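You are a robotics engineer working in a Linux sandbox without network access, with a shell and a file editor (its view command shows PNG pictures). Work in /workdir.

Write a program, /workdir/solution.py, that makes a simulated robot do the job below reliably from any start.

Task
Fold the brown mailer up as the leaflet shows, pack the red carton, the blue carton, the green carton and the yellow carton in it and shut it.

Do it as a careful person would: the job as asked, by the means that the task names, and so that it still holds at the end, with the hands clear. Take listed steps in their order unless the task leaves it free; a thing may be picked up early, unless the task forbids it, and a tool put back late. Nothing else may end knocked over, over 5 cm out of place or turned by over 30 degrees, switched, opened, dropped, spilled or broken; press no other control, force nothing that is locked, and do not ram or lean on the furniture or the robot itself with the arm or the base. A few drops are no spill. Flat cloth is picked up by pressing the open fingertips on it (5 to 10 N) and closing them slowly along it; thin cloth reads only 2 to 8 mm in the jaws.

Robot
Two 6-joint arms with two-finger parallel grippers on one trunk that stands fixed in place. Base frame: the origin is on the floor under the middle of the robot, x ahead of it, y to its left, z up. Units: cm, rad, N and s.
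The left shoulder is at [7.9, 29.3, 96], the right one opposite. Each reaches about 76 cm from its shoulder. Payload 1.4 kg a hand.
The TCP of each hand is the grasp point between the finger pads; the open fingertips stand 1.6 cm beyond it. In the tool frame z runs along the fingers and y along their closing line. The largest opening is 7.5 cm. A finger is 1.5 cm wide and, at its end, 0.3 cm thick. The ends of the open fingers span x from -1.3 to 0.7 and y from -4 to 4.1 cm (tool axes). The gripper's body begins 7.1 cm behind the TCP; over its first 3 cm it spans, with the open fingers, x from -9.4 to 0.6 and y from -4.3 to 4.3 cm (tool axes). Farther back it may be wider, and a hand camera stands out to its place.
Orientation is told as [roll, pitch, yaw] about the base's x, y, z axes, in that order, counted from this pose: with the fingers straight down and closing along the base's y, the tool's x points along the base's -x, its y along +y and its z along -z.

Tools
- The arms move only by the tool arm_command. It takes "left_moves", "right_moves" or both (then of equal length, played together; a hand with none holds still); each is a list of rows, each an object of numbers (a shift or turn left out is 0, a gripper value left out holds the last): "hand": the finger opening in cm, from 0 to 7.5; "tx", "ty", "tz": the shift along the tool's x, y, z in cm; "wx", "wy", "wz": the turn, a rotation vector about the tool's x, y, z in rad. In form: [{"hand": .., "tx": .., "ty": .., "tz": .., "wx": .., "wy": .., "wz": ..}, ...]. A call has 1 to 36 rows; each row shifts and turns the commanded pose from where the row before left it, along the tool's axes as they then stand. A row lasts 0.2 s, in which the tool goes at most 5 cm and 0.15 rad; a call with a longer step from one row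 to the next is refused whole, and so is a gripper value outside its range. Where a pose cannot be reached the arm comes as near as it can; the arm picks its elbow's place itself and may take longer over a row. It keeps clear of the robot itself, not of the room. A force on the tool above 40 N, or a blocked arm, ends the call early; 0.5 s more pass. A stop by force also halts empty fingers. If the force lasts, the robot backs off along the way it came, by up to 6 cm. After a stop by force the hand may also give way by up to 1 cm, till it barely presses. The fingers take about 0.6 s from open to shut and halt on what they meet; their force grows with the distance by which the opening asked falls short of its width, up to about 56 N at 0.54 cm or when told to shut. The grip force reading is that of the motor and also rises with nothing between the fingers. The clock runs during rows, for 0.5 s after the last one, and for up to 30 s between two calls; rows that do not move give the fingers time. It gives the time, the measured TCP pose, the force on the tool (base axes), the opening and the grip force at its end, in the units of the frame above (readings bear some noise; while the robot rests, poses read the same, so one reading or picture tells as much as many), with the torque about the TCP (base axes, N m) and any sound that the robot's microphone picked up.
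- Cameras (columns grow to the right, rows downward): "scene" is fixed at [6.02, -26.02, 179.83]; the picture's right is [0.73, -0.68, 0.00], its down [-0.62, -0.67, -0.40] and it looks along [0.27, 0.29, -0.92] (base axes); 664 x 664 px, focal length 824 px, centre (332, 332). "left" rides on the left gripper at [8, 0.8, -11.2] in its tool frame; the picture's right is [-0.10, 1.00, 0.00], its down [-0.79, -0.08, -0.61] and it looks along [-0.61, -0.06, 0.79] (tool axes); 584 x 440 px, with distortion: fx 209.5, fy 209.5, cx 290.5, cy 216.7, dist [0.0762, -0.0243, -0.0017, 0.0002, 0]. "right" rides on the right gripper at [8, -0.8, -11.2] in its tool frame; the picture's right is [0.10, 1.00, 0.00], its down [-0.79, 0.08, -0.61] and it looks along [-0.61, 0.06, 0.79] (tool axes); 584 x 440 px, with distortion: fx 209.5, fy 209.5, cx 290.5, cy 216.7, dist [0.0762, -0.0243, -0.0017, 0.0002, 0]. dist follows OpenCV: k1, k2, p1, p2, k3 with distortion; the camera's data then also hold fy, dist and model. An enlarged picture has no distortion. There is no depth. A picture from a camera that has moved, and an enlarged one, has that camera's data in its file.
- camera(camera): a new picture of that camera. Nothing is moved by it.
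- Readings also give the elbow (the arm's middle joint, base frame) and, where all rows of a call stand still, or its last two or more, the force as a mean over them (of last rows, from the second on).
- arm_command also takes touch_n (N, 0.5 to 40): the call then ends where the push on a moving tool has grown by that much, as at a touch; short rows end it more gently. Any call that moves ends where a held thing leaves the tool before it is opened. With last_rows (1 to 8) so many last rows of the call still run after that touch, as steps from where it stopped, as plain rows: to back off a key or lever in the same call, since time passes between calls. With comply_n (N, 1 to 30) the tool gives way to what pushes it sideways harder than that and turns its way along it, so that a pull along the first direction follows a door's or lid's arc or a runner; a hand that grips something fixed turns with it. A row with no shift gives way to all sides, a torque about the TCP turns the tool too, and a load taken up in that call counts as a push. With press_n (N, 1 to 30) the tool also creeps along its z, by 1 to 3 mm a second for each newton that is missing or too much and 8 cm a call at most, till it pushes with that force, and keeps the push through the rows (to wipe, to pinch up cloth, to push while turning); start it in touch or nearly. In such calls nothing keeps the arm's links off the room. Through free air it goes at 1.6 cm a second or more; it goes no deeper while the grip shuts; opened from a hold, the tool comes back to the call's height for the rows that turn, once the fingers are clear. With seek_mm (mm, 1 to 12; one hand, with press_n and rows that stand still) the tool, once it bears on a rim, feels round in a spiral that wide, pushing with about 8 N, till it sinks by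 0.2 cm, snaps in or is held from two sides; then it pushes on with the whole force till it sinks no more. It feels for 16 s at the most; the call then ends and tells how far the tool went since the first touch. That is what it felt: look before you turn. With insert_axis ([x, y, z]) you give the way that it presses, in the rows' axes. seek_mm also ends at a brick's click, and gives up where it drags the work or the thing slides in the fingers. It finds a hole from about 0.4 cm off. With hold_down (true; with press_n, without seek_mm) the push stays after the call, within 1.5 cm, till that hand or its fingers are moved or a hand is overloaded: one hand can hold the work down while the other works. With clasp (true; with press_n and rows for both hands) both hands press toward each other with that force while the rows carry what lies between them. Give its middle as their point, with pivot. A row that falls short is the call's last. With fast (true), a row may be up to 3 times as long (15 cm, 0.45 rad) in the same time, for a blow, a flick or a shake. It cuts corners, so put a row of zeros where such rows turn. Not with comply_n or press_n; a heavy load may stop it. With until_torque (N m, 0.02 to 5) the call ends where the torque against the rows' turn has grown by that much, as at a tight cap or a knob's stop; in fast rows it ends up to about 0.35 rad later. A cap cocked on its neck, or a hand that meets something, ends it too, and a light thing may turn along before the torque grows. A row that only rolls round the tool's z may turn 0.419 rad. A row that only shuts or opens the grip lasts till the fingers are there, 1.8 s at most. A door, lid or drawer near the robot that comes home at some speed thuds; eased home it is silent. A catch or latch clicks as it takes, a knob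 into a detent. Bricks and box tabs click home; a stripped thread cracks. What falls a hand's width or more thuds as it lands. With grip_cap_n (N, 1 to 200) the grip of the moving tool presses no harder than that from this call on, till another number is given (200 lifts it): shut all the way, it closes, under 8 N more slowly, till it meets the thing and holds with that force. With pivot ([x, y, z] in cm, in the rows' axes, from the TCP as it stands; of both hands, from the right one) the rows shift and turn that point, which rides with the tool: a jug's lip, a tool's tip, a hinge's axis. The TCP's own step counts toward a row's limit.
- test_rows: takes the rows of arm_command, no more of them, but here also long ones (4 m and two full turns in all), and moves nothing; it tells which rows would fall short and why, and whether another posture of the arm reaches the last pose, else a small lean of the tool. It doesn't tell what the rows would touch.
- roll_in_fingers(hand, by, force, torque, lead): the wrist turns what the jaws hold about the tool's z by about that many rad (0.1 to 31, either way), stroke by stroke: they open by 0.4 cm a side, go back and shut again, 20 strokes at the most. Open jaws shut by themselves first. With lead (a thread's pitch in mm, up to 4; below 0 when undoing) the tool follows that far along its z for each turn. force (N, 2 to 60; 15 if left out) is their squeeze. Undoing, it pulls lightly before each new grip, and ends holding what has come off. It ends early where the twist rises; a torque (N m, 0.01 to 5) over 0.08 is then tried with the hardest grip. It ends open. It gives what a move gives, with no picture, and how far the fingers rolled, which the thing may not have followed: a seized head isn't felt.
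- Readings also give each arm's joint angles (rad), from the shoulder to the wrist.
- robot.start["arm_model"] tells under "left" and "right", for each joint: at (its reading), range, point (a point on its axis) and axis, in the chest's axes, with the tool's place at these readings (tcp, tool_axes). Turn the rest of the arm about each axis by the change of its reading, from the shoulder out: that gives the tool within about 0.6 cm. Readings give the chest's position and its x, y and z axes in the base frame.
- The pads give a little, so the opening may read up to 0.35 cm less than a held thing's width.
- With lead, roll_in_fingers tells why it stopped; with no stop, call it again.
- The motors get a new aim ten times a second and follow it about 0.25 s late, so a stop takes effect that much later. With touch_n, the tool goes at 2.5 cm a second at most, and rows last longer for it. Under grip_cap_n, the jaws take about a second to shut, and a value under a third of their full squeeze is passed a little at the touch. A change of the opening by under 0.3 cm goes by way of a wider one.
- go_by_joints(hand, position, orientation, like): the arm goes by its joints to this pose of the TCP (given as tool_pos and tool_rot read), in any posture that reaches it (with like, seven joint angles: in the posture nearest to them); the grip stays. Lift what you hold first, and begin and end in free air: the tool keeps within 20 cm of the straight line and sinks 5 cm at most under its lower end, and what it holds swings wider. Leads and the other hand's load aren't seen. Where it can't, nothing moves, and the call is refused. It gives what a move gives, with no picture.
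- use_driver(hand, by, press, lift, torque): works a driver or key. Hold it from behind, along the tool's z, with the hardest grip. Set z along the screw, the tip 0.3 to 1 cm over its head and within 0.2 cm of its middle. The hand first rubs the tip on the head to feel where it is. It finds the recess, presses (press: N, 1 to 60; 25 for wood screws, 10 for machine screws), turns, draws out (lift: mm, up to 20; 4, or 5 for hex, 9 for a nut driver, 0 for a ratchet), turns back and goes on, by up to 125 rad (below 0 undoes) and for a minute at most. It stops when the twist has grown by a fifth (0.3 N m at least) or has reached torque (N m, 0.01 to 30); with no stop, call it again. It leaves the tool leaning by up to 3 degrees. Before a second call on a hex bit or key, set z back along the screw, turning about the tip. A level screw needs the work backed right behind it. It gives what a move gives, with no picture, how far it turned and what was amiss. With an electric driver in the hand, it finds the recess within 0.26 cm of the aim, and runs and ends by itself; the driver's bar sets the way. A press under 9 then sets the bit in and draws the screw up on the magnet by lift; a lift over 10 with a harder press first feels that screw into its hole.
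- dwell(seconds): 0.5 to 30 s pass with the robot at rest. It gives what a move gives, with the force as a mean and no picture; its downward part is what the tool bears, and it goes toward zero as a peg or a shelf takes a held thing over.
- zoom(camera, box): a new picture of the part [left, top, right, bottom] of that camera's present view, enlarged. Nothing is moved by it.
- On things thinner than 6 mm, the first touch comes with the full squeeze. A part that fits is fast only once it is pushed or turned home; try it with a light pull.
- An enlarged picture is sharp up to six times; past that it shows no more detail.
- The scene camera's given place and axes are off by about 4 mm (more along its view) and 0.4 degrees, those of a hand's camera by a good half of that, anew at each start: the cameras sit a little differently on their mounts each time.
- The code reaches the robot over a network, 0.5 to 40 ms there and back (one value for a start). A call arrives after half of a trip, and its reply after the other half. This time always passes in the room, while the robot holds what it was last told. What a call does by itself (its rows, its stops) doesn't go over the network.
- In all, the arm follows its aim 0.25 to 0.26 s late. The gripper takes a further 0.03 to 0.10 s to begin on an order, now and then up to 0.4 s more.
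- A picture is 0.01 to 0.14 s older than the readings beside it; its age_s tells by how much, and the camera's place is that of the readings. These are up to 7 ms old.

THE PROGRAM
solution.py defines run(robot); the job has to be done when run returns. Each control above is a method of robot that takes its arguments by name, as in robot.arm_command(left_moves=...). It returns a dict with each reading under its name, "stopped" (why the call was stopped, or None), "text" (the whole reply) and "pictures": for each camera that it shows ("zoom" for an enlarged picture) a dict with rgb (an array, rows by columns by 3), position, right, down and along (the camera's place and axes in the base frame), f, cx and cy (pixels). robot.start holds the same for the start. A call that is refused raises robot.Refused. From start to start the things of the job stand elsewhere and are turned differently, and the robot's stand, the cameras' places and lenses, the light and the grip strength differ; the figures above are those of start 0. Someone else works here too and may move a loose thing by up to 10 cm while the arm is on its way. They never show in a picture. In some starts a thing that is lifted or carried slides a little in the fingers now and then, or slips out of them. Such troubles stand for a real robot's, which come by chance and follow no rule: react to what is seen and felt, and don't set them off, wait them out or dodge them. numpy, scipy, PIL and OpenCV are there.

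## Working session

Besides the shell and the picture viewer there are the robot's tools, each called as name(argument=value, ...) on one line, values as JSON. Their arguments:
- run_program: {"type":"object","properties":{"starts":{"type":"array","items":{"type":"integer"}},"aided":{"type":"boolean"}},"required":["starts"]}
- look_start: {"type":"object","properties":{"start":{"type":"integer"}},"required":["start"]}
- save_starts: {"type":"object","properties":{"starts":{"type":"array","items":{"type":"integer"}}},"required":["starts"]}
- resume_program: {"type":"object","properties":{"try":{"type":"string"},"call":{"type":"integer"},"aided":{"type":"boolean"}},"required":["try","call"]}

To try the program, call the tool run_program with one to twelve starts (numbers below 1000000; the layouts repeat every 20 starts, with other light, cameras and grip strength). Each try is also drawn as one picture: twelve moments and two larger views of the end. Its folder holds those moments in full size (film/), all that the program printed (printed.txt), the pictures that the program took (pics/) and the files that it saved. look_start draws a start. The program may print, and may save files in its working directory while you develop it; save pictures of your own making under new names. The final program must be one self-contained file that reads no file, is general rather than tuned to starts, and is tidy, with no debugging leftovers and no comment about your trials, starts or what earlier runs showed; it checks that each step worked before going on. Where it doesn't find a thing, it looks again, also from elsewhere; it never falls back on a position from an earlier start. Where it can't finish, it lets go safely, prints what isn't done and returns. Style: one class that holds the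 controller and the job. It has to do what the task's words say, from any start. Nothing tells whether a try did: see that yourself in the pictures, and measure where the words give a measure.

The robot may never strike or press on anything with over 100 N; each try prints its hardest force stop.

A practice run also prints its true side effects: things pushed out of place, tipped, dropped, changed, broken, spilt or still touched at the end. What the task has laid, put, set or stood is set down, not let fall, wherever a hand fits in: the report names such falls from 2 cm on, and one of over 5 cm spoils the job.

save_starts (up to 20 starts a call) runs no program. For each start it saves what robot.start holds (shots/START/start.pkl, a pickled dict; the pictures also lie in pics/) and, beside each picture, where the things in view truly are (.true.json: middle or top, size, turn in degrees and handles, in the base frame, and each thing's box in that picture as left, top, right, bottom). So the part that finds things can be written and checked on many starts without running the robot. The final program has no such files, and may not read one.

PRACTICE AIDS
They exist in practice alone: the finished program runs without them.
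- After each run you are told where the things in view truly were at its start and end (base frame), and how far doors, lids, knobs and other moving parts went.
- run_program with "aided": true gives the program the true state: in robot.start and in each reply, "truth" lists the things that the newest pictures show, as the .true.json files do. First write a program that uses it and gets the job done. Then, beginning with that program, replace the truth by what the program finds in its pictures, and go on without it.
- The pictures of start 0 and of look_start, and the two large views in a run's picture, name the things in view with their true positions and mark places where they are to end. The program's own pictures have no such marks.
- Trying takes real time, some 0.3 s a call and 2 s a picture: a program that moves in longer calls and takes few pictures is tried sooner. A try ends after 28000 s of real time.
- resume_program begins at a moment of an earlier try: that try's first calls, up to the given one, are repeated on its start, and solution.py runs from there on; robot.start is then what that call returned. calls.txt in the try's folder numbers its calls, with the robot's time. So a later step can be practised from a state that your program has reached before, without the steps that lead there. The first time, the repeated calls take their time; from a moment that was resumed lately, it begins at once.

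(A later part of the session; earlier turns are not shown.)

```bash
cd /workdir; ls; ls src src_v087; diff -r src src_v087 | head -150; wc -l solution_v087.txt solution.py
```

```text
dev
pics
runs
shots
solution.py
solution_v087.txt
src
src_v074
src_v076
src_v077
src_v079
src_v085
src_v086
src_v087
start0
src:
a_head.py
a_model.py
a_see.py
b_ctrl.py
build.py
c_see.py
d_fold.py
e_pack.py
f_lid.py
g_job.py
z_dev.py

src_v087:
a_head.py
a_model.py
a_see.py
b_ctrl.py
build.py
c_see.py
d_fold.py
e_pack.py
f_lid.py
g_job.py
z_dev.py
diff -r src/b_ctrl.py src_v087/b_ctrl.py
268a269
> 
diff -r src/d_fold.py src_v087/d_fold.py
209c209
<         place, rest = self.box, self.fold['front']
---
>         rest = self.fold['front']
213,215c213
<         push = [touch(4.5, a, min((a - rest) / 12, 3.8)) for a in np.linspace(rest, 135, 5)]
<         release = [touch(4.6, a) for a in (135, 110, 85, 65)]
<         self.go(s, *push, step=0.9)
---
>         self.go(s, *[touch(4.5, a, min((a - rest) / 12, 3.8)) for a in np.linspace(rest, 135, 5)], step=0.9)
218,220d215
<         if np.linalg.norm((self.box - place)[:2]) > 0.4:    # the mailer has slid under the fingertip
<             self.go(s, *release[1:], *push[1:], step=0.9)
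<             self.glance()
222c217
<         self.go(s, *release, step=1.2)
---
>         self.go(s, *[touch(4.6, a) for a in (135, 110, 85, 65)], step=1.2)
diff -r src/e_pack.py src_v087/e_pack.py
89c89
<     def put_down(self, s, *ways):
---
>     def put_down(self, s, way):
92c92
<             self.go(s, *[Way(way.p, way.R) for way in ways], step=0.5, carrying=True, touch_n=20)
---
>             self.go(s, Way(way.p, way.R), step=0.5, carrying=True, touch_n=20)
155,158c155
<         """Puts a carton in the next free quarter of the box, if it lies well for that.
< 
<         The second of a row comes down clear of the first and then closes up, which leaves room for the lid's wings.
<         """
---
>         """Puts a carton in the next free quarter of the box, if it lies well for that."""
166c163
<         slots = [(2.3, 3.35, 16), (-1.45, 3.35, 1), (2.3, -3.2, 16), (-1.45, -3.2, 1)]
---
>         slots = [(2.2, 3.65, 16), (-1.8, 3.65, 2), (2.2, -3.65, 16), (-1.8, -3.65, 2)]
172d168
<         wide = v + np.copysign(0.75, v) * (len(slots) % 2)
180,182c176,177
<         self.settle(s, Way(vec(u - 0.03 * ahead, wide, low + 2.9)), step=1.2, carrying=True)
<         self.put_down(s, Way(vec(u - 0.015 * ahead, wide, low + 1.8)), Way(vec(u - 0.007 * ahead, v, low + 1.2)),
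<                       Way(vec(u, v, low + CARD + 0.35)))
---
>         self.settle(s, Way(vec(u - 0.03 * ahead, v, low + 2.9)), step=1.2, carrying=True)
>         self.put_down(s, Way(vec(u, v, low + CARD + 0.35), R))
diff -r src/g_job.py src_v087/g_job.py
27c27
<             if attempt - 1 in completed and self.fold[hinge] > least - 25:
---
>             if attempt and self.fold[hinge] > least - 25:
30,31d29
<             completed.append(attempt)
<         completed = []
118d115
<         self.go(s, Way(), wait=5)
121c118
<             raise InterruptedError('the lid does not stay shut')
---
>             raise InterruptedError('the lid has sprung open')
  1918 solution_v087.txt
  2083 solution.py
  4001 total
```

```bash
cd /workdir; cp solution_v087.txt solution.py; cat src/e_pack.py; cat dev/front.py
```

```text
    # ------------------------------------------------------------------ cartons

    def obstacles(self, but):
        """Blocks that a hand must keep out of: robot, leaflet, mailer and all cartons but one."""
        x, y = self.leaflet
        blocks = [BEAM] + [Block(vec(x + 10 + z / 4, y, 0), vec(20, LEAFLET + 1, z + 5)) for z in range(0, 30, 5)]
        blocks += [carton for colour, carton in self.cartons.items() if colour != but]
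        if self.fold['back'] > 45:
            lid = self.box + self.on_lid(self.fold['lid'])[0] * vec(cos(self.box[2]), sin(self.box[2]), 0)
            blocks += [Block(self.box, vec(11.5, 19, 6.3))]
            blocks += [Block(lid, vec(2.5, 25.5, 15)), Block(lid, vec(3.5, 16, 21))]
        return blocks

    def room(self, s, way, colour):
        """How far a hand at a waypoint, with its load and its wrist's motor, is from everything but one carton."""
        p, R, grip, _ = self.to_base(s, way)
        load = corners(0, vec(CARTON[0], grip, CARTON[2]) / 2 * (self.arm[s].holds in COLOURS))
        motor = corners(R @ vec(-4.4, 0, -19) + 6.2 * unit(U - R[0, 2] * R[:, 2]), 2.5)
        points = p + np.r_[hand_points(grip) @ R.T, load @ R.T, motor]
        return min(gap(points, block) for block in self.obstacles(colour))

    def route(self, s, start, goal, colour):
        """Waypoints that take a hand to a goal, round the side of the mailer if need be, and the room they leave."""
        def room(ways):
            return min(self.room(s, between(a, b, part), colour)
                       for a, b in zip([start] + ways, ways) for part in (0.2, 0.4, 0.6, 0.8, 1))

        def aside(way, v):
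            return way._replace(p=vec(way.p[0], max(way.p[1], v), way.p[2]))
        routes = [[goal]] + [[aside(start, v), aside(goal, v), goal] for v in (17, 20, 23, 26)]
        return max(((ways, min(room(ways), 0.8)) for ways in routes), key=lambda pair: pair[1])

    def can_reach(self, s, way, colour, strain):
        """Whether a hand gets to a waypoint at a carton without winding up its wrist, touching or straining."""
        x, y, _ = self.to_base(s, way).R[:, 1]
        return (-165 < np.degrees(np.arctan2(-s * x, y)) < 80 and self.room(s, way, colour) > 0.3
                and self.strain(s, way) < strain
                and self.route(s, self.lookout(s), way._replace(p=way.p + 5 * Z), colour)[1] > 0)

    def grasp(self, s, colour, carton, packing):
        """The best grasp by which a hand can take a carton, if there is one.  Only some will do for packing."""
        middle = self.to_box(s, frame(carton.pose)[0]).p + max(carton.size[2] - 1.15, 0.8) * Z
        yaw = s * (carton.pose[2] - self.box[2])
        if packing:
            choices = product((0,), (0,), (20, 12, 28, 35), (0, 180))
        else:
            choices = product((0, 15, -15), (0, 12, -12, 24, -24), (15, 30, 0, 40, 46, -15), (0, 180, 90, 270))
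        for roll, skew, lean, side in choices:
            across = carton.size[0 if side % 180 else 1]
            if across > 6 and (roll or abs(skew) > 15):
                continue
            R = turn(z=yaw + side + skew) @ stance(0, lean, roll)
            for grip in (min(across + 2.6, 7.5), across + 1.2):
                way = Way(middle + abs(sin(roll)) * Z, R, grip)
                if self.can_reach(s, way, colour, 2 if packing else 5):
                    return way
        return None

    def pick(self, s, colour, grasp):
        """Grasps a carton where the hand's own camera shows it, and lifts it a little."""
        if grasp.p[1] < 0:
            self.park(-s)
        self.approach(s, *self.route(s, self.lookout(s), grasp._replace(p=grasp.p + 5 * Z), colour)[0])
        self.go(s, Way(), wait=0.6)
        misfit, seen = self.see_carton(s, colour, self.cartons[colour])
        if misfit < 0.2:
            moved = seen.pose - self.cartons[colour].pose
            if np.linalg.norm(moved[:2]) > (3 if colour == self.confirmed else 1.8) or abs(sin(moved[2])) > 0.2:
                raise InterruptedError(f'the {colour} carton is not where it was')
            grasp = grasp._replace(p=self.to_box(s, frame(seen.pose)[0]).p + grasp.p[2] * Z)
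        elif colour != self.confirmed:
            raise InterruptedError(f'the hand does not see the {colour} carton clearly')
        self.go(s, Way(grasp.p + 2.5 * Z), grasp, step=1.3)
        self.go(s, Way(grip=0), wait=0.8, grip_cap_n=25)
        if self.width(s) < 1.5:
            raise InterruptedError(f'the fingers missed the {colour} carton')
        self.arm[s].holds = colour
        lifted = Way(grasp.p + 3 * Z, grasp.R, self.width(s))
        self.go(s, Way(lifted.p), step=1.2, carrying=True)
        return lifted

    def bring(self, s, colour, start, goal, *onward):
        """Carries a carton low over the table to a goal, and on through further waypoints."""
        if goal.p[1] < 0:
            self.park(-s)
        ways = *self.route(s, start, goal._replace(grip=start.grip), colour)[0], *onward
        self.go(s, *[Way(way.p, way.R) for way in ways], step=2.5, carrying=True)

    def put_down(self, s, *ways):
        """Sets the held carton down, on whatever it meets first, and opens the fingers a little."""
        with suppress(InterruptedError):
            self.go(s, *[Way(way.p, way.R) for way in ways], step=0.5, carrying=True, touch_n=20)
        self.go(s, Way(grip=min(self.width(s) + 0.85, 7.5)), wait=0.4, grip_cap_n=200)
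        self.arm[s].holds, self.arm[s].trail = None, []

    def shift_carton(self, colour, spots):
        """Moves a carton to the first of some spots where it can be picked up well for packing."""
        carton = self.cartons[colour]
        for s in self.hands_for(colour):
            grasp = self.grasp(s, colour, carton, False)
            for spot, spin in product(spots if grasp else (), (0, -30, 30, -60, 60, -90, 90)):
                there = Block(vec(*spot, carton.pose[2] + s * spin), carton.size)
                place = Way(self.to_box(s, frame(there.pose)[0]).p + (grasp.p[2] + 0.1) * Z,
                            turn(z=spin) @ grasp.R, grasp.grip)
                if (min(gap(block_points(there), block) for block in self.obstacles(colour)) > 1
                        and self.can_reach(s, place, colour, 3) and self.grasp(s, colour, there, True)):
                    self.bring(s, colour, self.pick(s, colour, grasp), place._replace(p=place.p + 3 * Z))
                    self.arm[s].way_out = [Way(place.p + 7 * Z)]
                    self.put_down(s, place)
                    self.cartons[colour] = there
                    return True
        return False

    def hands_for(self, colour):
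        """Both hands, the one on a carton's side of the mailer first."""
        return SIDES if self.to_box(LEFT, frame(self.cartons[colour].pose)[0]).p[1] > 0 else SIDES[::-1]

    def first_place(self, work):
        """Where the back wall is raised: short of the work place, and askew, if the leaflet leaves the hand no room."""
        x = np.clip(self.leaflet[0] - 27.5, 32, work[0])
        return vec(x, work[1], np.copysign(4 * max(x + 27.5 - self.leaflet[0], 0), self.box[2]))

    def in_the_way(self, block, work):
        """Whether the blank would meet a block on its way to a work place, or the hands there."""
        points = block_points(block)
        first = self.first_place(work)
        poses = (self.box + first) / 2, first, (first + work) / 2, work
        blocks = [Block(pose, size) for pose in poses for size in (vec(10.6, 41.2, 3), vec(19, 26.5, 3))]
        by_ear = self.to_base(self.lead, Way(vec(8.2, 14.4, 0))).p
        blocks += [Block(work, vec(7, 45, 3)), Block(vec(*by_ear[:2], self.box[2]), vec(5.5, 4, 3))]
        return min(gap(points, other) for other in blocks) < 0.5

    def choose_work_place(self):
        """Picks where to fold: well on the table, square to the robot and, if possible, clear of the cartons."""
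        nearest = max(37.0, self.box[0] - 4.5)
        places = [vec(min(x, self.leaflet[0] - 19), y, 0) for x in (nearest, nearest + 1.5)
                  for y in np.linspace(self.table[0, 1] + 17.5, self.table[1, 1] - 17.5, 15)]
        self.work = min(places, key=lambda place: place[0] + 0.05 * place[1] ** 2 + 0.1 * abs(place[1] - self.box[1])
                        + 4 * sum(self.in_the_way(carton, place) for carton in self.cartons.values()))

    def clear_away(self, colour):
        """Moves a carton out of the work place, to the nearest free spot."""
        carton, (origin, axes) = self.cartons[colour], frame(self.box)
        blank = [(origin + panel.outline @ axes.T)[:, :2].astype('f4') for panel in PANELS.values()]
        spots = [vec(x, y) for x, y in product(*[np.arange(low + 2.5, high - 2.4, 1.0) for low, high in self.table.T])
                 if max(cv2.pointPolygonTest(outline, (x, y), True) for outline in blank) < -4
                 and not self.in_the_way(Block(vec(x, y, 0), vec(7.5, 7.5, 2)), self.work)]
        return self.shift_carton(colour, sorted(spots, key=lambda spot: np.linalg.norm(spot - carton.pose[:2]))[:60])

    def is_packed(self, carton):
        u, v, _ = self.to_box(LEFT, frame(carton.pose)[0]).p
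        return abs(u) < 4.8 and abs(v) < 7.5

    def pack(self, colour):
        """Puts a carton in the next free quarter of the box, if it lies well for that.

        The second of a row comes down clear of the first and then closes up, which leaves room for the lid's wings.
        """
        carton = self.cartons[colour]
        for s in self.hands_for(colour):
            grasp = self.grasp(s, colour, carton, True)
            if grasp:
                break
        else:
            return False
        slots = [(2.3, 3.35, 16), (-1.45, 3.35, 1), (2.3, -3.2, 16), (-1.45, -3.2, 1)]
        for other, block in self.cartons.items():
            if self.is_packed(block):
                taken = self.slots.get(other, self.to_box(LEFT, frame(block.pose)[0]).p[:2]) * (1, s)
                slots.remove(min(slots, key=lambda slot: np.linalg.norm((taken - slot[:2]) * (1, 2))))
        u, v, ahead = slots[0]
        wide = v + np.copysign(0.75, v) * (len(slots) % 2)
        lean = np.degrees(np.arccos(-grasp.R[2, 2]))
        level, R, low = stance(-90, 0, lean), stance(-90, ahead, lean), grasp.p[2]
        beside, over = Way(vec(-1.5, 15.5, low + 7.3), level), Way(vec(min(u, -0.3), v, low + 7.3), R)
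        lifted = self.pick(s, colour, grasp)
        self.look()
        self.bring(s, colour, lifted, Way(vec(-1.5, 16.5, low + 3), level), beside, over)
        self.arm[s].way_out = [Way(vec(u, v, low) + 4 * turn(y=-ahead) @ Z), over, beside]
        self.settle(s, Way(vec(u - 0.03 * ahead, wide, low + 2.9)), step=1.2, carrying=True)
        self.put_down(s, Way(vec(u - 0.015 * ahead, wide, low + 1.8)), Way(vec(u - 0.007 * ahead, v, low + 1.2)),
                      Way(vec(u, v, low + CARD + 0.35)))
        self.slots[colour] = vec(u, s * v)
        self.cartons[colour] = Block(vec(*self.to_base(s, Way(vec(u, v, 0))).p[:2], self.box[2] + 90), carton.size)
        return True

    def fetch(self, colour):
        """Brings a carton beside the box, if it can be reached."""
        s = self.hands_for(colour)[0]
        return self.shift_carton(colour, [self.to_base(s, Way(vec(u, v, 0))).p[:2]
                                          for v in (16, 18) for u in (0, -3, 3, 12)])

    def make_way(self, colour):
        """Slides the box as little as it takes for a hand to reach a carton, if that helps."""
        def clearance(place):
            return min(gap(block_points(carton), Block(place, vec(11, 18.5, 3)))
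                       for carton in self.cartons.values() if not self.is_packed(carton))

        def helps(place):
            trial = copy(self)
            trial.box = place
            return (self.table[0, 1] + 13 < place[1] < self.table[1, 1] - 13
                    and place[0] > max(self.table[0, 0] + 7, 30)
                    and min(clearance(place), clearance((self.box + place) / 2)) > min(clearance(self.box), 0.5)
                    and any(trial.grasp(s, colour, self.cartons[colour], False) for s in SIDES))
        shifts = sorted(product((-6, -3, 0, 3), (-8, -4, 0, 4, 8), (0,)), key=np.linalg.norm)[1:]
        place = next(filter(helps, self.box * (U + V) + shifts), None)
        if place is None:
            return False
        self.hold_front(self.near_hand(), place)
        self.free_hands()
        self.find_cartons()
        return True

"front.py RUN... : front-row placements against the true place of the carton behind"
from rec import *
import os
out=[]
for d in [d for p in sys.argv[1:] for d in sorted(glob.glob('/workdir/runs/%s_*'%p))]:
    L=open(d+'/log.txt').read().split('\n'); recs=sorted(int(f[:4]) for f in os.listdir(d+'/rec')); last=-9
    for i,l in enumerate(L):
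        if 'put_down' in l and re.search(r'@-[12]\.\d,-?[34]',l):
            w=l.split(); n=int(w[0])
            if n-last<3: continue
            last=n; s=1 if w[3]=='l' else -1; aim=np.array(w[4][1:].split(','),float); e=np.array(w[5][1:].split(','),float)
            r=raw(d+'/rec/%04d.pkl'%max(k for k in recs if k<n)); T=r['T']; o,R=frame(T['box'])
            P=[(t['centre']-o)@R for t in T['cartons'].values()]; b=min(P,key=lambda p:np.linalg.norm(p[:2]-[2.5,s*aim[1]]))
            err=float([x for x in L[:i] if x.startswith('  look')][-1].split('err ')[1].split(',')[0])
            out.append((b[0]-aim[0]-err,'%.1f%s'%(b[0],'!' if e[2]>.45 or e[0]>.6 else ''),d[-3:]))
print(' '.join('%.1f(%s)'%x[:2]+(x[2] if '!' in x[1] else '') for x in sorted(out)))
```

```bash
cd /workdir; cat src/a_head.py src/a_model.py; cat src/g_job.py
```

```text
"""Folds a flat mailer into a box, packs four cartons in it and shuts it.

Lengths are in cm, forces in N, and angles in degrees (joint angles in rad).

The box frame has its origin on the table under the middle of the mailer's base:
u points to the lid, v to the left, z up.  Every move is written for the left
hand in that frame and is mirrored in v for the right hand.  A hand's pose is
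that of the point between its fingertips.
"""
import re
from collections import namedtuple
from contextlib import suppress
from copy import copy
from functools import cache
from itertools import product
from types import SimpleNamespace

import cv2
import numpy as np
from scipy.ndimage import map_coordinates
from scipy.optimize import least_squares
from scipy.spatial.distance import cdist
from scipy.spatial.transform import Rotation

LEFT, RIGHT = SIDES = (1, -1)
SCENE = 0
NAME = {LEFT: 'left', RIGHT: 'right', SCENE: 'scene'}
U, V, Z = np.eye(3)
TABLE = 74.0                                    # height
LEAFLET = 42.0                                  # width

# The robot.
DOWN = np.diag([-1.0, 1.0, -1.0])               # tool axes with the fingers straight down
TIP = 1.6                                       # fingertips beyond the TCP
JOINTS = [0, 1, 3, 4, 5, 6]                     # the joints that move
EASY = np.array([0.3, 0.5, 1.6, 0.8, 1.57, 0])  # a posture in the middle of the work
STIFFNESS = np.array([250, 380, 250, 12, 10, 10.0])         # of the servos, N m / rad
FRICTION = np.array([0.4, 1.0, 0.8, 0.09, 0.08, 0.08])      # of the joints, N m
FLEX = np.radians([0.04, 0.04, 0.04, 0.5, 0.5, 0.5])        # unread bending, rad / N m

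# Where a hand looks at the blank from to calibrate itself: distance, yaw, lean ahead and inward.
POSTURES = [(34, 0, 0, 30), (27, 30, 15, 45), (24, 0, -12, 25), (24, 0, 0, 0), (30, 40, 20, 5), (25, 0, 25, -12),
            (32, -45, 5, 0), (24, -90, 0, -8), (26, -90, 35, 10), (30, -130, 15, 20), (24, -90, -10, 20),
            (30, -90, 0, 60), (26, -80, 20, 42), (26, -40, 0, 35), (33, 0, 10, 45)]

# Where a hand may wait while the scene camera looks: ahead, out to its side, and above the table.
PARKING = [(26, 44, 23), (35, 55, 18), (16, 52, 30), (36, 40, 30), (30, 30, 34), (35, 20, 35), (20, 20, 24)]

# The mailer.
CARD = 0.3                                      # thickness
HALF_U, HALF_V = 5.15, 8.83                     # half the base
WALL, LID, EAR = 5.5, 9.9, 4.72                 # lengths from hinge to far end
EAR_V, WING_V = 8.5, 7.72                       # hinges of the ears and of the lid's wings
BACK_HINGE = np.array([HALF_U, 0, CARD / 2])
FLAP_U = -2.4                                   # where the side flaps are handled
END = {'back': 1, 'front': -1}

# The cartons.
HUES = {'red': (0, 14, 0.5), 'blue': (218, 22, 0.4),        # hue, its spread, least saturation
        'green': (145, 35, 0.35), 'yellow': (47, 8, 0.58)}
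COLOURS = list(HUES)
CARTON = np.array([6.2, 3.2, 2.0])

# A waypoint of a hand: tip, axes, opening and the force it is to exert.  None keeps the last.
Way = namedtuple('Way', 'p R grip force', defaults=(None,) * 4)


def vec(*values):
    return np.array(values, float)


def unit(vector):
    return vector / (np.linalg.norm(vector, axis=-1, keepdims=True) + 1e-12)


def dot(first, second):
    return (first * second).sum(-1)


def cos(angle):
    return np.cos(np.radians(angle))


def sin(angle):
    return np.sin(np.radians(angle))


def rotation(vector):
    """The matrix of a rotation vector in rad."""
    return cv2.Rodrigues(np.array(vector, float))[0]


def rotation_vector(matrix):
    return Rotation.from_matrix(matrix).as_rotvec()


def turn(x=0.0, y=0.0, z=0.0):
    """The matrix of a rotation vector in degrees."""
    return rotation(np.radians([x, y, z]))


def frame(pose):
    """Origin and axes of something that lies on the table at (x, y, yaw)."""
    return vec(pose[0], pose[1], TABLE), turn(z=pose[2])


def stance(yaw=0.0, ahead=0.0, inward=0.0):
    """Tool axes: turned by yaw, then the fingers leant to point ahead and inward."""
    return turn(y=-ahead) @ turn(x=-inward) @ turn(z=yaw) @ DOWN


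def arc(centre, start, toward, radius, angle):
    """The point at `angle` on a circle that begins along `start` and bends `toward`."""
    return centre + radius * (cos(angle) * start + sin(angle) * toward)


def swung(way, pivot, matrix):
    """A waypoint turned about a pivot."""
    return way._replace(p=pivot + matrix @ (way.p - pivot), R=matrix @ way.R)


def pads(first, second, pointing, force=None):
    """The waypoint that puts one fingertip on each of two points."""
    y = unit(second - first)
    z = unit(pointing - y * (pointing @ y))
    return Way((first + second) / 2, np.column_stack([np.cross(y, z), y, z]),
               min(np.linalg.norm(second - first), 7.5), force)


def on_flap(wall, end, force):
    """The waypoint that pushes a side flap's end, with the outer wall and the end at these angles from the table."""
    normal, over = arc(0, Z, -V, 1, end), 0.62 * (end > 180)
    p = arc(arc(vec(FLAP_U, HALF_V - over, CARD / 2), V, Z, WALL, wall), V, Z, 4.2 - over, end) - 0.35 * normal
    return Way(p, stance(0, min(0.6 * wall, 30), np.interp(wall, [45, 85], [45, 28])), 0, force * normal)


def forward(arm, q):
    """Tip, tool axes, joint points and joint axes of an arm's nominal model."""
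    R, shift, points, axes = np.eye(3), np.zeros(3), [], []
    for point, axis, angle in zip(arm.points, arm.axes, q - arm.home_q):
        step = rotation(axis * angle)
        points.append(R @ point + shift)
        axes.append(R @ axis)
        shift, R = shift + R @ (point - step @ point), R @ step
    return R @ arm.home_p + shift, R @ arm.home_R, np.array(points), np.array(axes)


def inverse(arm, p, R, q, margin=1.0):
    """Joint angles that put the tip at p and the axes as near R as the limits allow.

    Also gives by how many degrees the axes are missed.
    """
    low = arm.limits[:, 0] + margin * vec(0.05, 0.05, 0.75, 0.1, 0.1, 0.1)
    high = arm.limits[:, 1] - margin * vec(0.05, 0.05, 0.05, 0.1, 0.1, 0.1)
    q = np.clip(q, low, high)
    for _ in range(60):
        tip, tool, points, axes = forward(arm, q)
        error = np.r_[p - tip, 2 * rotation_vector(R @ tool.T)]
        jacobian = np.r_[np.cross(axes, tip - points).T, 2 * axes.T]
        for _ in range(3):
            step = np.linalg.solve(jacobian.T @ jacobian + 0.02 * np.eye(6), jacobian.T @ error)
            stuck = ((q <= low) & (step < 0)) | ((q >= high) & (step > 0))
            if not stuck.any():
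                break
            jacobian[:, stuck] = 0
        size = np.abs(step).max()
        q = np.clip(q + step * 0.3 / max(size, 0.3), low, high)
        if size < 5e-4:
            break
    return q, np.degrees(np.linalg.norm(error) / 2)


def joint_error(arm, q, fit):
    """True minus read joint angles: offsets, and bending under the arm's own weight."""
    tip, R, points, axes = forward(arm, q)
    masses = vec(0, 1.47, 0.98, 0.47, 0.4, 0.7)
    centres = np.array([points[0], points[1:3].mean(0), points[2:4].mean(0), points[4], points[5],
                        tip + R @ vec(-4.4, 0, -10.6)])
    levers = np.array([masses[j:] @ (centres[j:] - points[j]) for j in range(6)])
    torque = (np.cross(levers, -0.0981 * Z) * axes).sum(1)
    return np.radians(fit[:6]) + (FLEX + np.radians(fit[6:12])) * torque


def stand_error(fit):
    """Rotation and shift from an arm's nominal base frame to the true one."""
    R, middle = turn(*fit[15:18]), vec(35, 0, TABLE)
    return R, middle - R @ middle + fit[12:15]


def true_pose(arm, q, fit):
    """Where tip and tool axes really are when the joints read q."""
    p, R = forward(arm, q + joint_error(arm, q, fit))[:2]
    tilt, shift = stand_error(fit)
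    return tilt @ p + shift, tilt @ R


def between(first, second, part):
    """The waypoint a part of the way from one to another."""
    return Way(first.p + part * (second.p - first.p),
               rotation(part * rotation_vector(second.R @ first.R.T)) @ first.R, second.grip)


def corners(middle, half):
    return middle + np.array(list(product((-1, 1), repeat=3))) * half


def hand_parts(grip):
    """The corners of the convex parts of a hand, in its tool axes from the tip."""
    sections = [(0, -0.55, 0.2), (-2.7, -3.15, 0.75), (-4.8, -5.3, 1.5), (-6.6, -9.4, 2.2), (-7.8, -9.4, 2.4)]
    parts = [np.array([(x, side * (grip / 2 + y), z) for z, back, thick in pair
                       for x, y in product((0.6, back), (0, thick))])
             for side in SIDES for pair in zip(sections, sections[1:])]
    return parts + [corners(vec(-4.4, 0, -8.6), vec(5, 4.3, 0.8)), corners(vec(-4.4, 0, -16), vec(3.2, 3.2, 7)),
                    corners(vec(8.7, 0, -13.8), vec(1.4, 2, 1.4)), corners(vec(3, 0, -13.8), vec(5, 1, 0.8))]


@cache
def hand_points(grip):
    """Points all over a hand, in its tool axes from the tip."""
    points = [(share * part + (1 - share) * part[:, None]).reshape(-1, 3)
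              for part in hand_parts(grip) for share in (0.25, 0.5)]
    return np.unique(np.vstack(points), axis=0)


# A box that stands on the table: its (x, y, yaw) and its length, width and height.
Block = namedtuple('Block', 'pose size')
BEAM = Block(vec(0, 0, 0), vec(37.5, 200, 14))   # the robot's own, with the distance that it keeps from it


def block_points(block):
    origin, axes = frame(block.pose)
    return origin + np.array(list(product((-0.5, 0, 0.5), (-0.5, 0, 0.5), (0, 1)))) * block.size @ axes.T


def gap(points, block):
    """How far the nearest of some points is outside a block."""
    origin, axes = frame(block.pose)
    return (np.abs((points - origin) @ axes) - block.size * vec(0.5, 0.5, 1)).max(1).min()


def off_beam(way):
    """A waypoint in the base frame, leant back as far as it takes to keep the hand off the robot's beam."""
    for back in range(0, 50, 2):
        R = turn(y=back) @ way.R
        if gap(way.p + hand_points(0) @ R.T, BEAM) > 0:
            break
    return way._replace(R=R)


# A panel of the flat blank: what it hangs on, a point and the axis of that hinge, and its outline.
Panel = namedtuple('Panel', 'parent pivot axis outline')


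def make_panels():
    def flat(*points):
        return np.array([(u, v, 0.0) for u, v in points])

    def doubled(mirror, *points):
        return np.r_[flat(*points), flat(*points)[::-1] * (1 - 2 * mirror)]
    panels = {
        'base': Panel(None, HALF_U * U, V, doubled(V, (-HALF_U, HALF_V), (HALF_U, HALF_V))),
        'front': Panel('base', -HALF_U * U, V, doubled(V, (-HALF_U, 8.53), (-10.62, 8.53), (-10.62, 1.08),
                                                       (-10.08, 0.93), (-9.6, 0.4))),
        'back': Panel('base', HALF_U * U, -V, doubled(V, (HALF_U, 8.53), (10.65, 8.53))),
        'lid': Panel('back', 10.65 * U, -V, doubled(V, (10.65, 7.75), (20.55, 7.75))),
        'tuck': Panel('lid', 20.55 * U, -V, doubled(V, (20.55, 7.25), (23.15, 7.25), (24, 7.08), (24.72, 6.6),
                                                    (25.2, 5.88), (25.37, 5.03)))}
    ear = flat((10.43, 8.53), (10.27, 10.75), (8.83, 13.22), (5.8, 13.22), (5.42, 12.85), (5.42, 8.53))
    wing = flat((10.87, 7.75), (11, 8.4), (11.35, 9.2), (11.85, 9.9), (12.8, 10.8), (13.85, 11.55), (15, 12.3),
                (18.25, 12.3), (19.85, 7.75))
    for s in SIDES:
        for name, parent, v, outline in (
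                ('front ear', 'front', EAR_V, ear * (1 - 2 * U)), ('back ear', 'back', EAR_V, ear),
                ('outer', 'base', HALF_V, doubled(U, (HALF_U, HALF_V), (5.28, 9.4), (5.28, 14.38))),
                ('top', ('outer', s), 14.33, doubled(U, (4.87, 14.38), (4.84, 15))),
                ('inner', ('top', s), 15, doubled(U, (4.84, 15), (4.56, 20.31), (1, 20.31), (0.8, 20.6))),
                ('wing', 'lid', WING_V, wing)):
            panels[name, s] = Panel(parent, s * v * V, s * U, outline * vec(1, s, 1))
    return panels


PANELS = make_panels()
HINGES = list(PANELS)                           # that of the base is its tipping about the back crease

# Points along the outlines of the flat panels, with the ways along and out of the outline.
Edges = namedtuple('Edges', 'panel point along out')


def index_panels():
    """The panels' edges, a map of the flat blank in mm, and which hinges carry each panel."""
    edges, chart, carries = [], np.full((600, 600), -1, 'i2'), np.eye(len(PANELS))
    for k, panel in enumerate(PANELS.values()):
        outline = panel.outline
        sense = np.sign(np.cross(outline, np.roll(outline, -1, 0))[:, 2].sum())
        for start, side in zip(outline, np.roll(outline, -1, 0) - outline):
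            count = int(np.linalg.norm(side) / 0.6)
            edges += [(k, start + side * (n + 0.5) / count, unit(side), sense * np.cross(unit(side), Z))
                      for n in range(count)]
        cv2.fillPoly(chart, [np.round((outline[:, :2] + 30) * 10).astype('i4')], k)
        if panel.parent:
            carries[k] += carries[HINGES.index(panel.parent)]
    return Edges(*map(np.array, zip(*edges))), chart, carries


EDGES, PANEL_MAP, CARRIES = index_panels()


def shape_of(state):
    """Origin and axes of every panel, from the mailer's x, y, yaw and its hinges' angles."""
    origin, axes = frame(state)
    frames = {None: (origin + CARD / 2 * Z, axes)}
    for (name, panel), angle in zip(PANELS.items(), state[3:]):
        origin, axes = frames[panel.parent]
        bent = axes @ turn(*panel.axis * angle)
        frames[name] = origin + (axes - bent) @ panel.pivot, bent
    return tuple(np.array([frames[name][part] for name in PANELS]) for part in (0, 1))


    # ------------------------------------------------------------------ the job

    def recover(self):
        """Lets go and takes both hands clear, from wherever trouble has left them."""
        for s in self.leaving_order():
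            self.escape(s)

    def until(self, what, done, action, s, *hinges, tries=4):
        """Repeats an action of one hand until a look at some hinges shows that it has worked."""
        for attempt in range(tries):
            if done():
                return
            try:
                action(attempt)
                self.withdraw(s)
            except InterruptedError as trouble:
                print(f'{what}: {trouble}')
                self.recover()
            self.look(*hinges)
        if not done():
            raise RuntimeError(f'{what} did not work')

    def set_crease(self, s, hinge, action, angle, least, wanted, most):
        """Bends a hinge to an angle, and farther each time, until it comes to rest at `least` or more."""
        def bend(attempt):
            nonlocal angle
            if attempt - 1 in completed and self.fold[hinge] > least - 25:
                angle = min(angle + (wanted - self.fold[hinge]) / 0.62, most)
            action(angle)
            completed.append(attempt)
        completed = []
        name = hinge if isinstance(hinge, str) else f'{NAME[hinge[1]]} {hinge[0]}'
        self.until(f'folding the {name}', lambda: self.fold[hinge] >= least, bend, s, hinge)

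    def handle_carton(self, colour, action):
        """Does something with a carton and looks where it lies then.  Gives False if it is out of reach."""
        before = self.cartons[colour].pose
        try:
            if not action(colour):
                return False
            self.free_hands()
            self.find_cartons([colour])
        except InterruptedError as trouble:
            print(f'moving the {colour} carton: {trouble}')
            self.recover()
            self.look()
            self.find_cartons()
        self.confirmed = colour if np.linalg.norm((self.cartons[colour].pose - before)[:2]) < 1 else None
        return True

    def make_room(self):
        self.free_hands()
        for colour in 5 * COLOURS:
            if self.in_the_way(self.cartons[colour], self.work):
                self.handle_carton(colour, self.clear_away)

    def near_hand(self):
        """The hand toward which the mailer lies or is turned."""
        return LEFT if self.box[1] + 3 * self.box[2] > 0 else RIGHT

    def lead_hand(self):
        """The hand that gets at its back ear more easily."""
        def cost(s):
            pry = Way(vec(7.3, 15.5, 0.3), stance(inward=15), 4)
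            return self.strain(s, pry) + self.to_base(s, pry).p[0] / 5 - 5 * min(self.room(s, pry, None), 1)
        return min(SIDES, key=cost)

    def raise_back(self):
        s = self.lead
        self.until('lifting the back wall', lambda: self.fold['back'] > 22,
                   lambda attempt: self.lift_back(s, attempt), s, 'back', ('back ear', s), tries=12)
        s = self.near_hand()
        self.set_crease(s, 'back', lambda angle: self.fold_back(s, angle), 151, 84.5, 88, 162)

    def raise_front(self):
        s = self.near_hand()
        self.until('lifting the front wall', lambda: self.fold['front'] > 30, lambda _: self.lift_front(s), s, 'front')
        s = self.near_hand()
        self.set_crease(s, 'front', lambda angle: self.fold_front(s, angle), 148, 84, 88, 162)

    def fold_ears(self):
        for s, wall in product(SIDES, END):
            self.set_crease(s, (wall + ' ear', s), lambda angle: self.fold_ear(s, wall, angle),
                            140 + 5 * END[wall], 60, 78, 160)

    def fold_sides(self):
        for s in SIDES[::-1]:
            self.until(f'raising the {NAME[s]} wall', lambda: self.fold['outer', s] > 25, lambda _: self.raise_flap(s),
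                       s, ('outer', s))
            self.until(f'locking the {NAME[s]} wall', lambda: s in self.latched, lambda _: self.lock_side(s),
                       s, ('outer', s), ('top', s), ('inner', s), tries=6)

    def pack_cartons(self):
        self.free_hands()
        self.find_cartons()
        for _ in range(24):
            waiting = [colour for colour in COLOURS if not self.is_packed(self.cartons[colour])]
            if not waiting:
                return
            if not any(self.handle_carton(colour, action)
                       for colour in waiting for action in (self.pack, self.fetch, self.make_way)):
                raise RuntimeError(f'the {waiting[0]} carton cannot be reached')
        raise RuntimeError('the cartons could not all be packed')

    def fold_flaps(self):
        self.work[0] = min(self.work[0], self.leaflet[0] - 22)
        self.set_crease(LEFT, 'tuck', lambda angle: self.fold_tuck(LEFT, angle), 96, 50, 58, 108)
        for s in SIDES:
            self.set_crease(s, ('wing', s), lambda angle: self.fold_wing(s, angle), 163, 85, 93, 170)

    def shut(self):
        s = self.near_hand()
        self.until('lowering the lid', lambda: self.fold['lid'] > 18, lambda _: self.lower_lid(s), s, 'lid', 'tuck')
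        self.until('tucking the lid in', lambda: self.fold['lid'] > 62, lambda _: self.tuck_in(s),
                   s, 'lid', 'tuck', tries=6)
        self.press_lid(s)
        self.withdraw(s)
        self.go(s, Way(), wait=5)
        self.look('lid', 'tuck')
        if self.fold['lid'] < 86:
            raise InterruptedError('the lid does not stay shut')

    def steps(self):
        return [('find the mailer and the cartons', self.survey), ('make room', self.make_room),
                ('raise the back wall', self.raise_back), ('raise the front wall', self.raise_front),
                ('fold the ears in', self.fold_ears), ('lock the side walls', self.fold_sides),
                ('pack the cartons', self.pack_cartons), ('fold the wings and the tuck', self.fold_flaps),
                ('shut the lid', self.shut)]

    def run(self):
        steps, setbacks = self.steps(), 0
        while steps and setbacks < 6:
            try:
                if setbacks:
                    self.recover()
                steps[0][1]()
                steps, setbacks = steps[1:], 0
            except (InterruptedError, self.robot.Refused) as trouble:
                print(f'{steps[0][0]}: {trouble}')
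                setbacks += 1
            except RuntimeError as trouble:
                print(f'Giving up: {trouble}.')
                break
        with suppress(RuntimeError, self.robot.Refused):
            self.recover()
        undone = ', '.join(name for name, _ in steps)
        print(f'Not done: {undone}.' if undone else 'The mailer is folded, packed and shut.')


def run(robot):
    MailerJob(robot).run()
```

```bash
cd /workdir; ls runs | tail -30; for d in runs/091_*; do echo $d; grep -E "put_down" $d/log.txt | grep -E "@-?[12]\.[0-9],-?3" | cut -c1-150; done | head -90
```

```text
087_start204
087_start209
087_start211
087_start215
087_start216
087_start217
087_start218
087_start219
087_start220
087_start233
088_start211
089_start241
089_start242
089_start243
089_start245
089_start246
089_start247
089_start248
089_start250
089_start252
089_start254
090_start243
091_start138
091_start143
091_start160
091_start173
091_start211
091_start243
091_start250
091_start91
runs/091_start138
406 616 put_down l @2.3,3.3,1.5 e-0.0,-0.0,0.1 F-3,3,2 w3.08  box 36.9,-8.4,-0.3/0
407 617 put_down l @2.3,3.3,1.5 e0.1,-0.2,0.1 F-0,-1,2 w3.88  box 36.9,-8.4,-0.3/0
425 641 put_down r @2.3,3.4,1.5 e0.0,-0.0,0.2 F-5,3,8 w3.11  box 37.0,-8.4,-0.3/0
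426 644 put_down r @2.3,3.4,1.5 e0.0,-0.0,0.2 F-1,1,-1 w4.00  box 37.0,-8.4,-0.3/0
445 670 put_down l @-1.5,3.3,1.5 e0.1,-0.1,0.1 F-1,0,2 w3.10  box 37.0,-8.4,-0.3/0
446 671 put_down l @-1.5,3.3,1.5 e0.2,-0.2,0.0 F0,-0,0 w4.00  box 36.9,-8.3,-0.3/0
466 697 put_down r @-1.4,3.3,1.5 e1.4,-0.8,0.8 F-6,4,13 w3.09  box 36.9,-7.6,0.7/0
467 698 put_down r @-1.4,3.3,1.5 e1.8,-1.2,0.7 F-4,4,13 w3.97  box 37.2,-7.4,0.7/0
runs/091_start143
405 601 put_down l @2.3,3.4,1.5 e0.1,-0.0,-0.1 F-3,1,2 w3.08  box 37.2,7.4,-0.5/0
406 602 put_down l @2.3,3.4,1.5 e0.2,-0.1,-0.0 F-1,1,2 w3.89  box 37.2,7.4,-0.5/0
431 630 put_down r @2.3,3.4,1.5 e0.2,-0.1,-0.0 F-2,3,1 w3.10  box 37.2,7.4,-0.5/0
432 631 put_down r @2.3,3.4,1.5 e0.2,-0.2,0.0 F-3,3,1 w4.00  box 37.2,7.4,-0.5/0
455 659 put_down l @-1.5,3.4,1.5 e1.4,-0.7,0.9 F-6,3,13 w3.11  box 37.3,7.4,-0.5/4 Lid=4
456 660 put_down l @-1.5,3.4,1.5 e1.9,-1.1,0.8 F-4,3,12 w4.13  box 37.3,7.4,-0.5/4
482 693 put_down l @-1.5,-3.2,1.5 e1.2,-0.8,0.5 F-2,0,6 w3.11  box 37.3,7.4,-0.5/1 Lid=2
483 694 put_down l @-1.5,-3.2,1.5 e1.2,-0.8,0.3 F-3,-0,2 w4.01  box 38.0,7.2,4.5/0
runs/091_start160
516 768 put_down l @2.3,3.4,1.5 e-0.2,0.1,0.1 F-4,4,8 w3.09  box 36.4,0.8,0.1/0
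517 769 put_down l @2.3,3.4,1.5 e0.0,-0.1,0.1 F1,0,1 w3.89  box 36.4,0.8,0.1/0
576 840 put_down r @2.3,3.4,1.5 e0.1,0.0,0.5 F-5,3,12 w3.06  box 33.5,0.9,0.1/0
577 842 put_down r @2.3,3.4,1.5 e0.1,-0.0,0.6 F1,1,0 w3.85  box 33.5,0.9,0.1/0
596 867 put_down l @-1.4,3.3,1.5 e0.3,-0.2,0.3 F0,0,2 w3.09  box 33.5,0.9,0.1/0
597 869 put_down l @-1.4,3.3,1.5 e0.4,-0.4,0.3 F-3,2,2 w3.97  box 33.5,0.9,0.1/0
616 897 put_down r @-1.5,3.4,1.5 e0.1,-0.1,0.2 F-2,3,2 w3.13  box 33.5,0.9,0.1/0
617 898 put_down r @-1.5,3.4,1.5 e0.1,-0.1,0.1 F-1,1,1 w4.02  box 33.5,0.9,0.1/0
runs/091_start173
477 664 put_down l @2.3,3.4,1.5 e-0.3,0.0,-0.0 F-2,0,4 w3.08  box 33.1,7.8,1.3/0
478 666 put_down l @2.3,3.4,1.5 e-0.3,0.0,0.0 F-0,-0,0 w3.88  box 33.1,7.8,1.3/0
497 691 put_down r @2.3,3.4,1.5 e0.2,-0.2,0.1 F-1,2,2 w3.12  box 33.1,7.8,1.3/0
498 693 put_down r @2.3,3.4,1.5 e0.2,-0.3,0.1 F-1,1,2 w3.99  box 33.1,7.8,1.3/0
533 741 put_down l @-1.4,3.4,1.5 e1.9,-1.3,0.8 F-2,2,9 w3.07  box 33.6,8.0,-2.7/1
534 742 put_down l @-1.4,3.4,1.5 e2.3,-1.5,0.7 F-2,3,6 w3.88  box 33.7,8.0,-3.7/0
553 768 put_down r @-1.4,3.3,1.5 e0.0,0.0,0.6 F-1,4,13 w3.13  box 34.0,8.5,-3.7/0
554 770 put_down r @-1.4,3.3,1.5 e0.1,-0.2,0.0 F-1,3,2 w4.02  box 34.0,8.5,-3.7/0
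runs/091_start211
388 590 put_down l @2.3,3.4,1.5 e-0.1,-0.1,0.3 F-5,4,11 w3.10  box 39.1,4.1,-0.7/0
389 592 put_down l @2.3,3.4,1.5 e0.1,-0.2,0.1 F-2,2,2 w3.94  box 39.2,4.1,-0.7/0
408 618 put_down r @2.3,3.4,1.5 e0.1,0.1,0.2 F-3,3,0 w3.12  box 39.2,4.1,-0.7/0
409 620 put_down r @2.3,3.4,1.5 e0.2,0.0,0.2 F-1,2,1 w4.00  box 39.2,4.1,-0.7/0
450 676 put_down r @-1.5,3.4,1.5 e0.1,-0.1,-0.0 F-0,-0,2 w3.09  box 39.9,4.1,-2.7/0
451 677 put_down r @-1.5,3.4,1.5 e0.2,-0.1,-0.1 F-2,2,1 w3.87  box 39.8,4.1,-2.7/0
runs/091_start243
407 606 put_down l @2.3,3.4,1.5 e-0.1,-0.1,-0.0 F-2,2,1 w3.11  box 36.9,7.2,0.3/0
408 607 put_down l @2.3,3.4,1.5 e0.1,-0.2,0.0 F0,-1,1 w4.01  box 36.9,7.2,0.3/0
427 633 put_down r @2.3,3.3,1.5 e0.2,-0.1,0.3 F-3,4,2 w3.09  box 36.9,7.2,0.3/0
428 635 put_down r @2.3,3.3,1.5 e0.2,-0.2,0.3 F-3,4,2 w3.87  box 36.9,7.2,0.3/0
447 663 put_down l @-1.4,3.4,1.5 e1.4,-0.9,0.8 F-5,4,10 w3.10  box 36.9,7.2,0.3/1
448 664 put_down l @-1.4,3.4,1.5 e1.8,-1.1,0.8 F-2,2,6 w4.06  box 36.9,7.2,0.3/0
468 695 put_down l @-1.4,-3.2,1.5 e0.7,-0.5,0.3 F-2,0,2 w3.09  box 36.9,7.2,0.3/1
469 696 put_down l @-1.4,-3.2,1.5 e0.8,-0.6,0.4 F0,1,2 w3.91  box 37.1,7.1,0.3/0
runs/091_start250
422 629 put_down l @2.3,3.4,1.5 e-0.1,0.1,0.0 F-6,3,8 w3.10  box 37.3,2.1,0.2/0
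423 630 put_down l @2.3,3.4,1.5 e-0.0,0.0,-0.0 F-2,1,2 w3.91  box 37.4,2.0,0.2/0
480 709 put_down l @2.3,-3.2,1.5 e-0.2,-0.1,0.2 F-6,5,10 w3.12  box 38.5,1.1,-1.8/0
481 710 put_down l @2.3,-3.2,1.5 e-0.1,-0.2,0.0 F-2,2,3 w4.02  box 38.5,1.1,-1.8/0
503 737 put_down r @-1.4,3.4,1.5 e0.3,-0.3,0.2 F0,-0,2 w3.09  box 38.5,1.1,-1.8/0
504 738 put_down r @-1.4,3.4,1.5 e0.3,-0.3,0.2 F-1,-0,1 w4.00  box 38.5,1.1,-1.8/0
runs/091_start91
410 615 put_down l @2.3,3.4,1.5 e-0.1,0.0,0.0 F-3,2,3 w3.11  box 39.3,4.4,-0.5/0
411 616 put_down l @2.3,3.4,1.5 e0.2,-0.2,0.1 F-1,2,1 w3.99  box 39.4,4.4,-0.5/0
431 643 put_down r @2.3,3.4,1.5 e0.1,0.1,-0.0 F-3,3,2 w3.12  box 39.4,4.4,-0.5/0
432 644 put_down r @2.3,3.4,1.5 e0.1,0.0,0.0 F-0,0,-1 w4.00  box 39.4,4.4,-0.5/0
482 702 put_down r @-1.5,3.4,1.5 e0.7,-0.5,0.5 F0,1,4 w3.08  box 39.4,4.3,-0.5/0
483 703 put_down r @-1.5,3.4,1.5 e0.7,-0.5,0.3 F-0,1,2 w3.90  box 40.0,4.3,0.5/0
```

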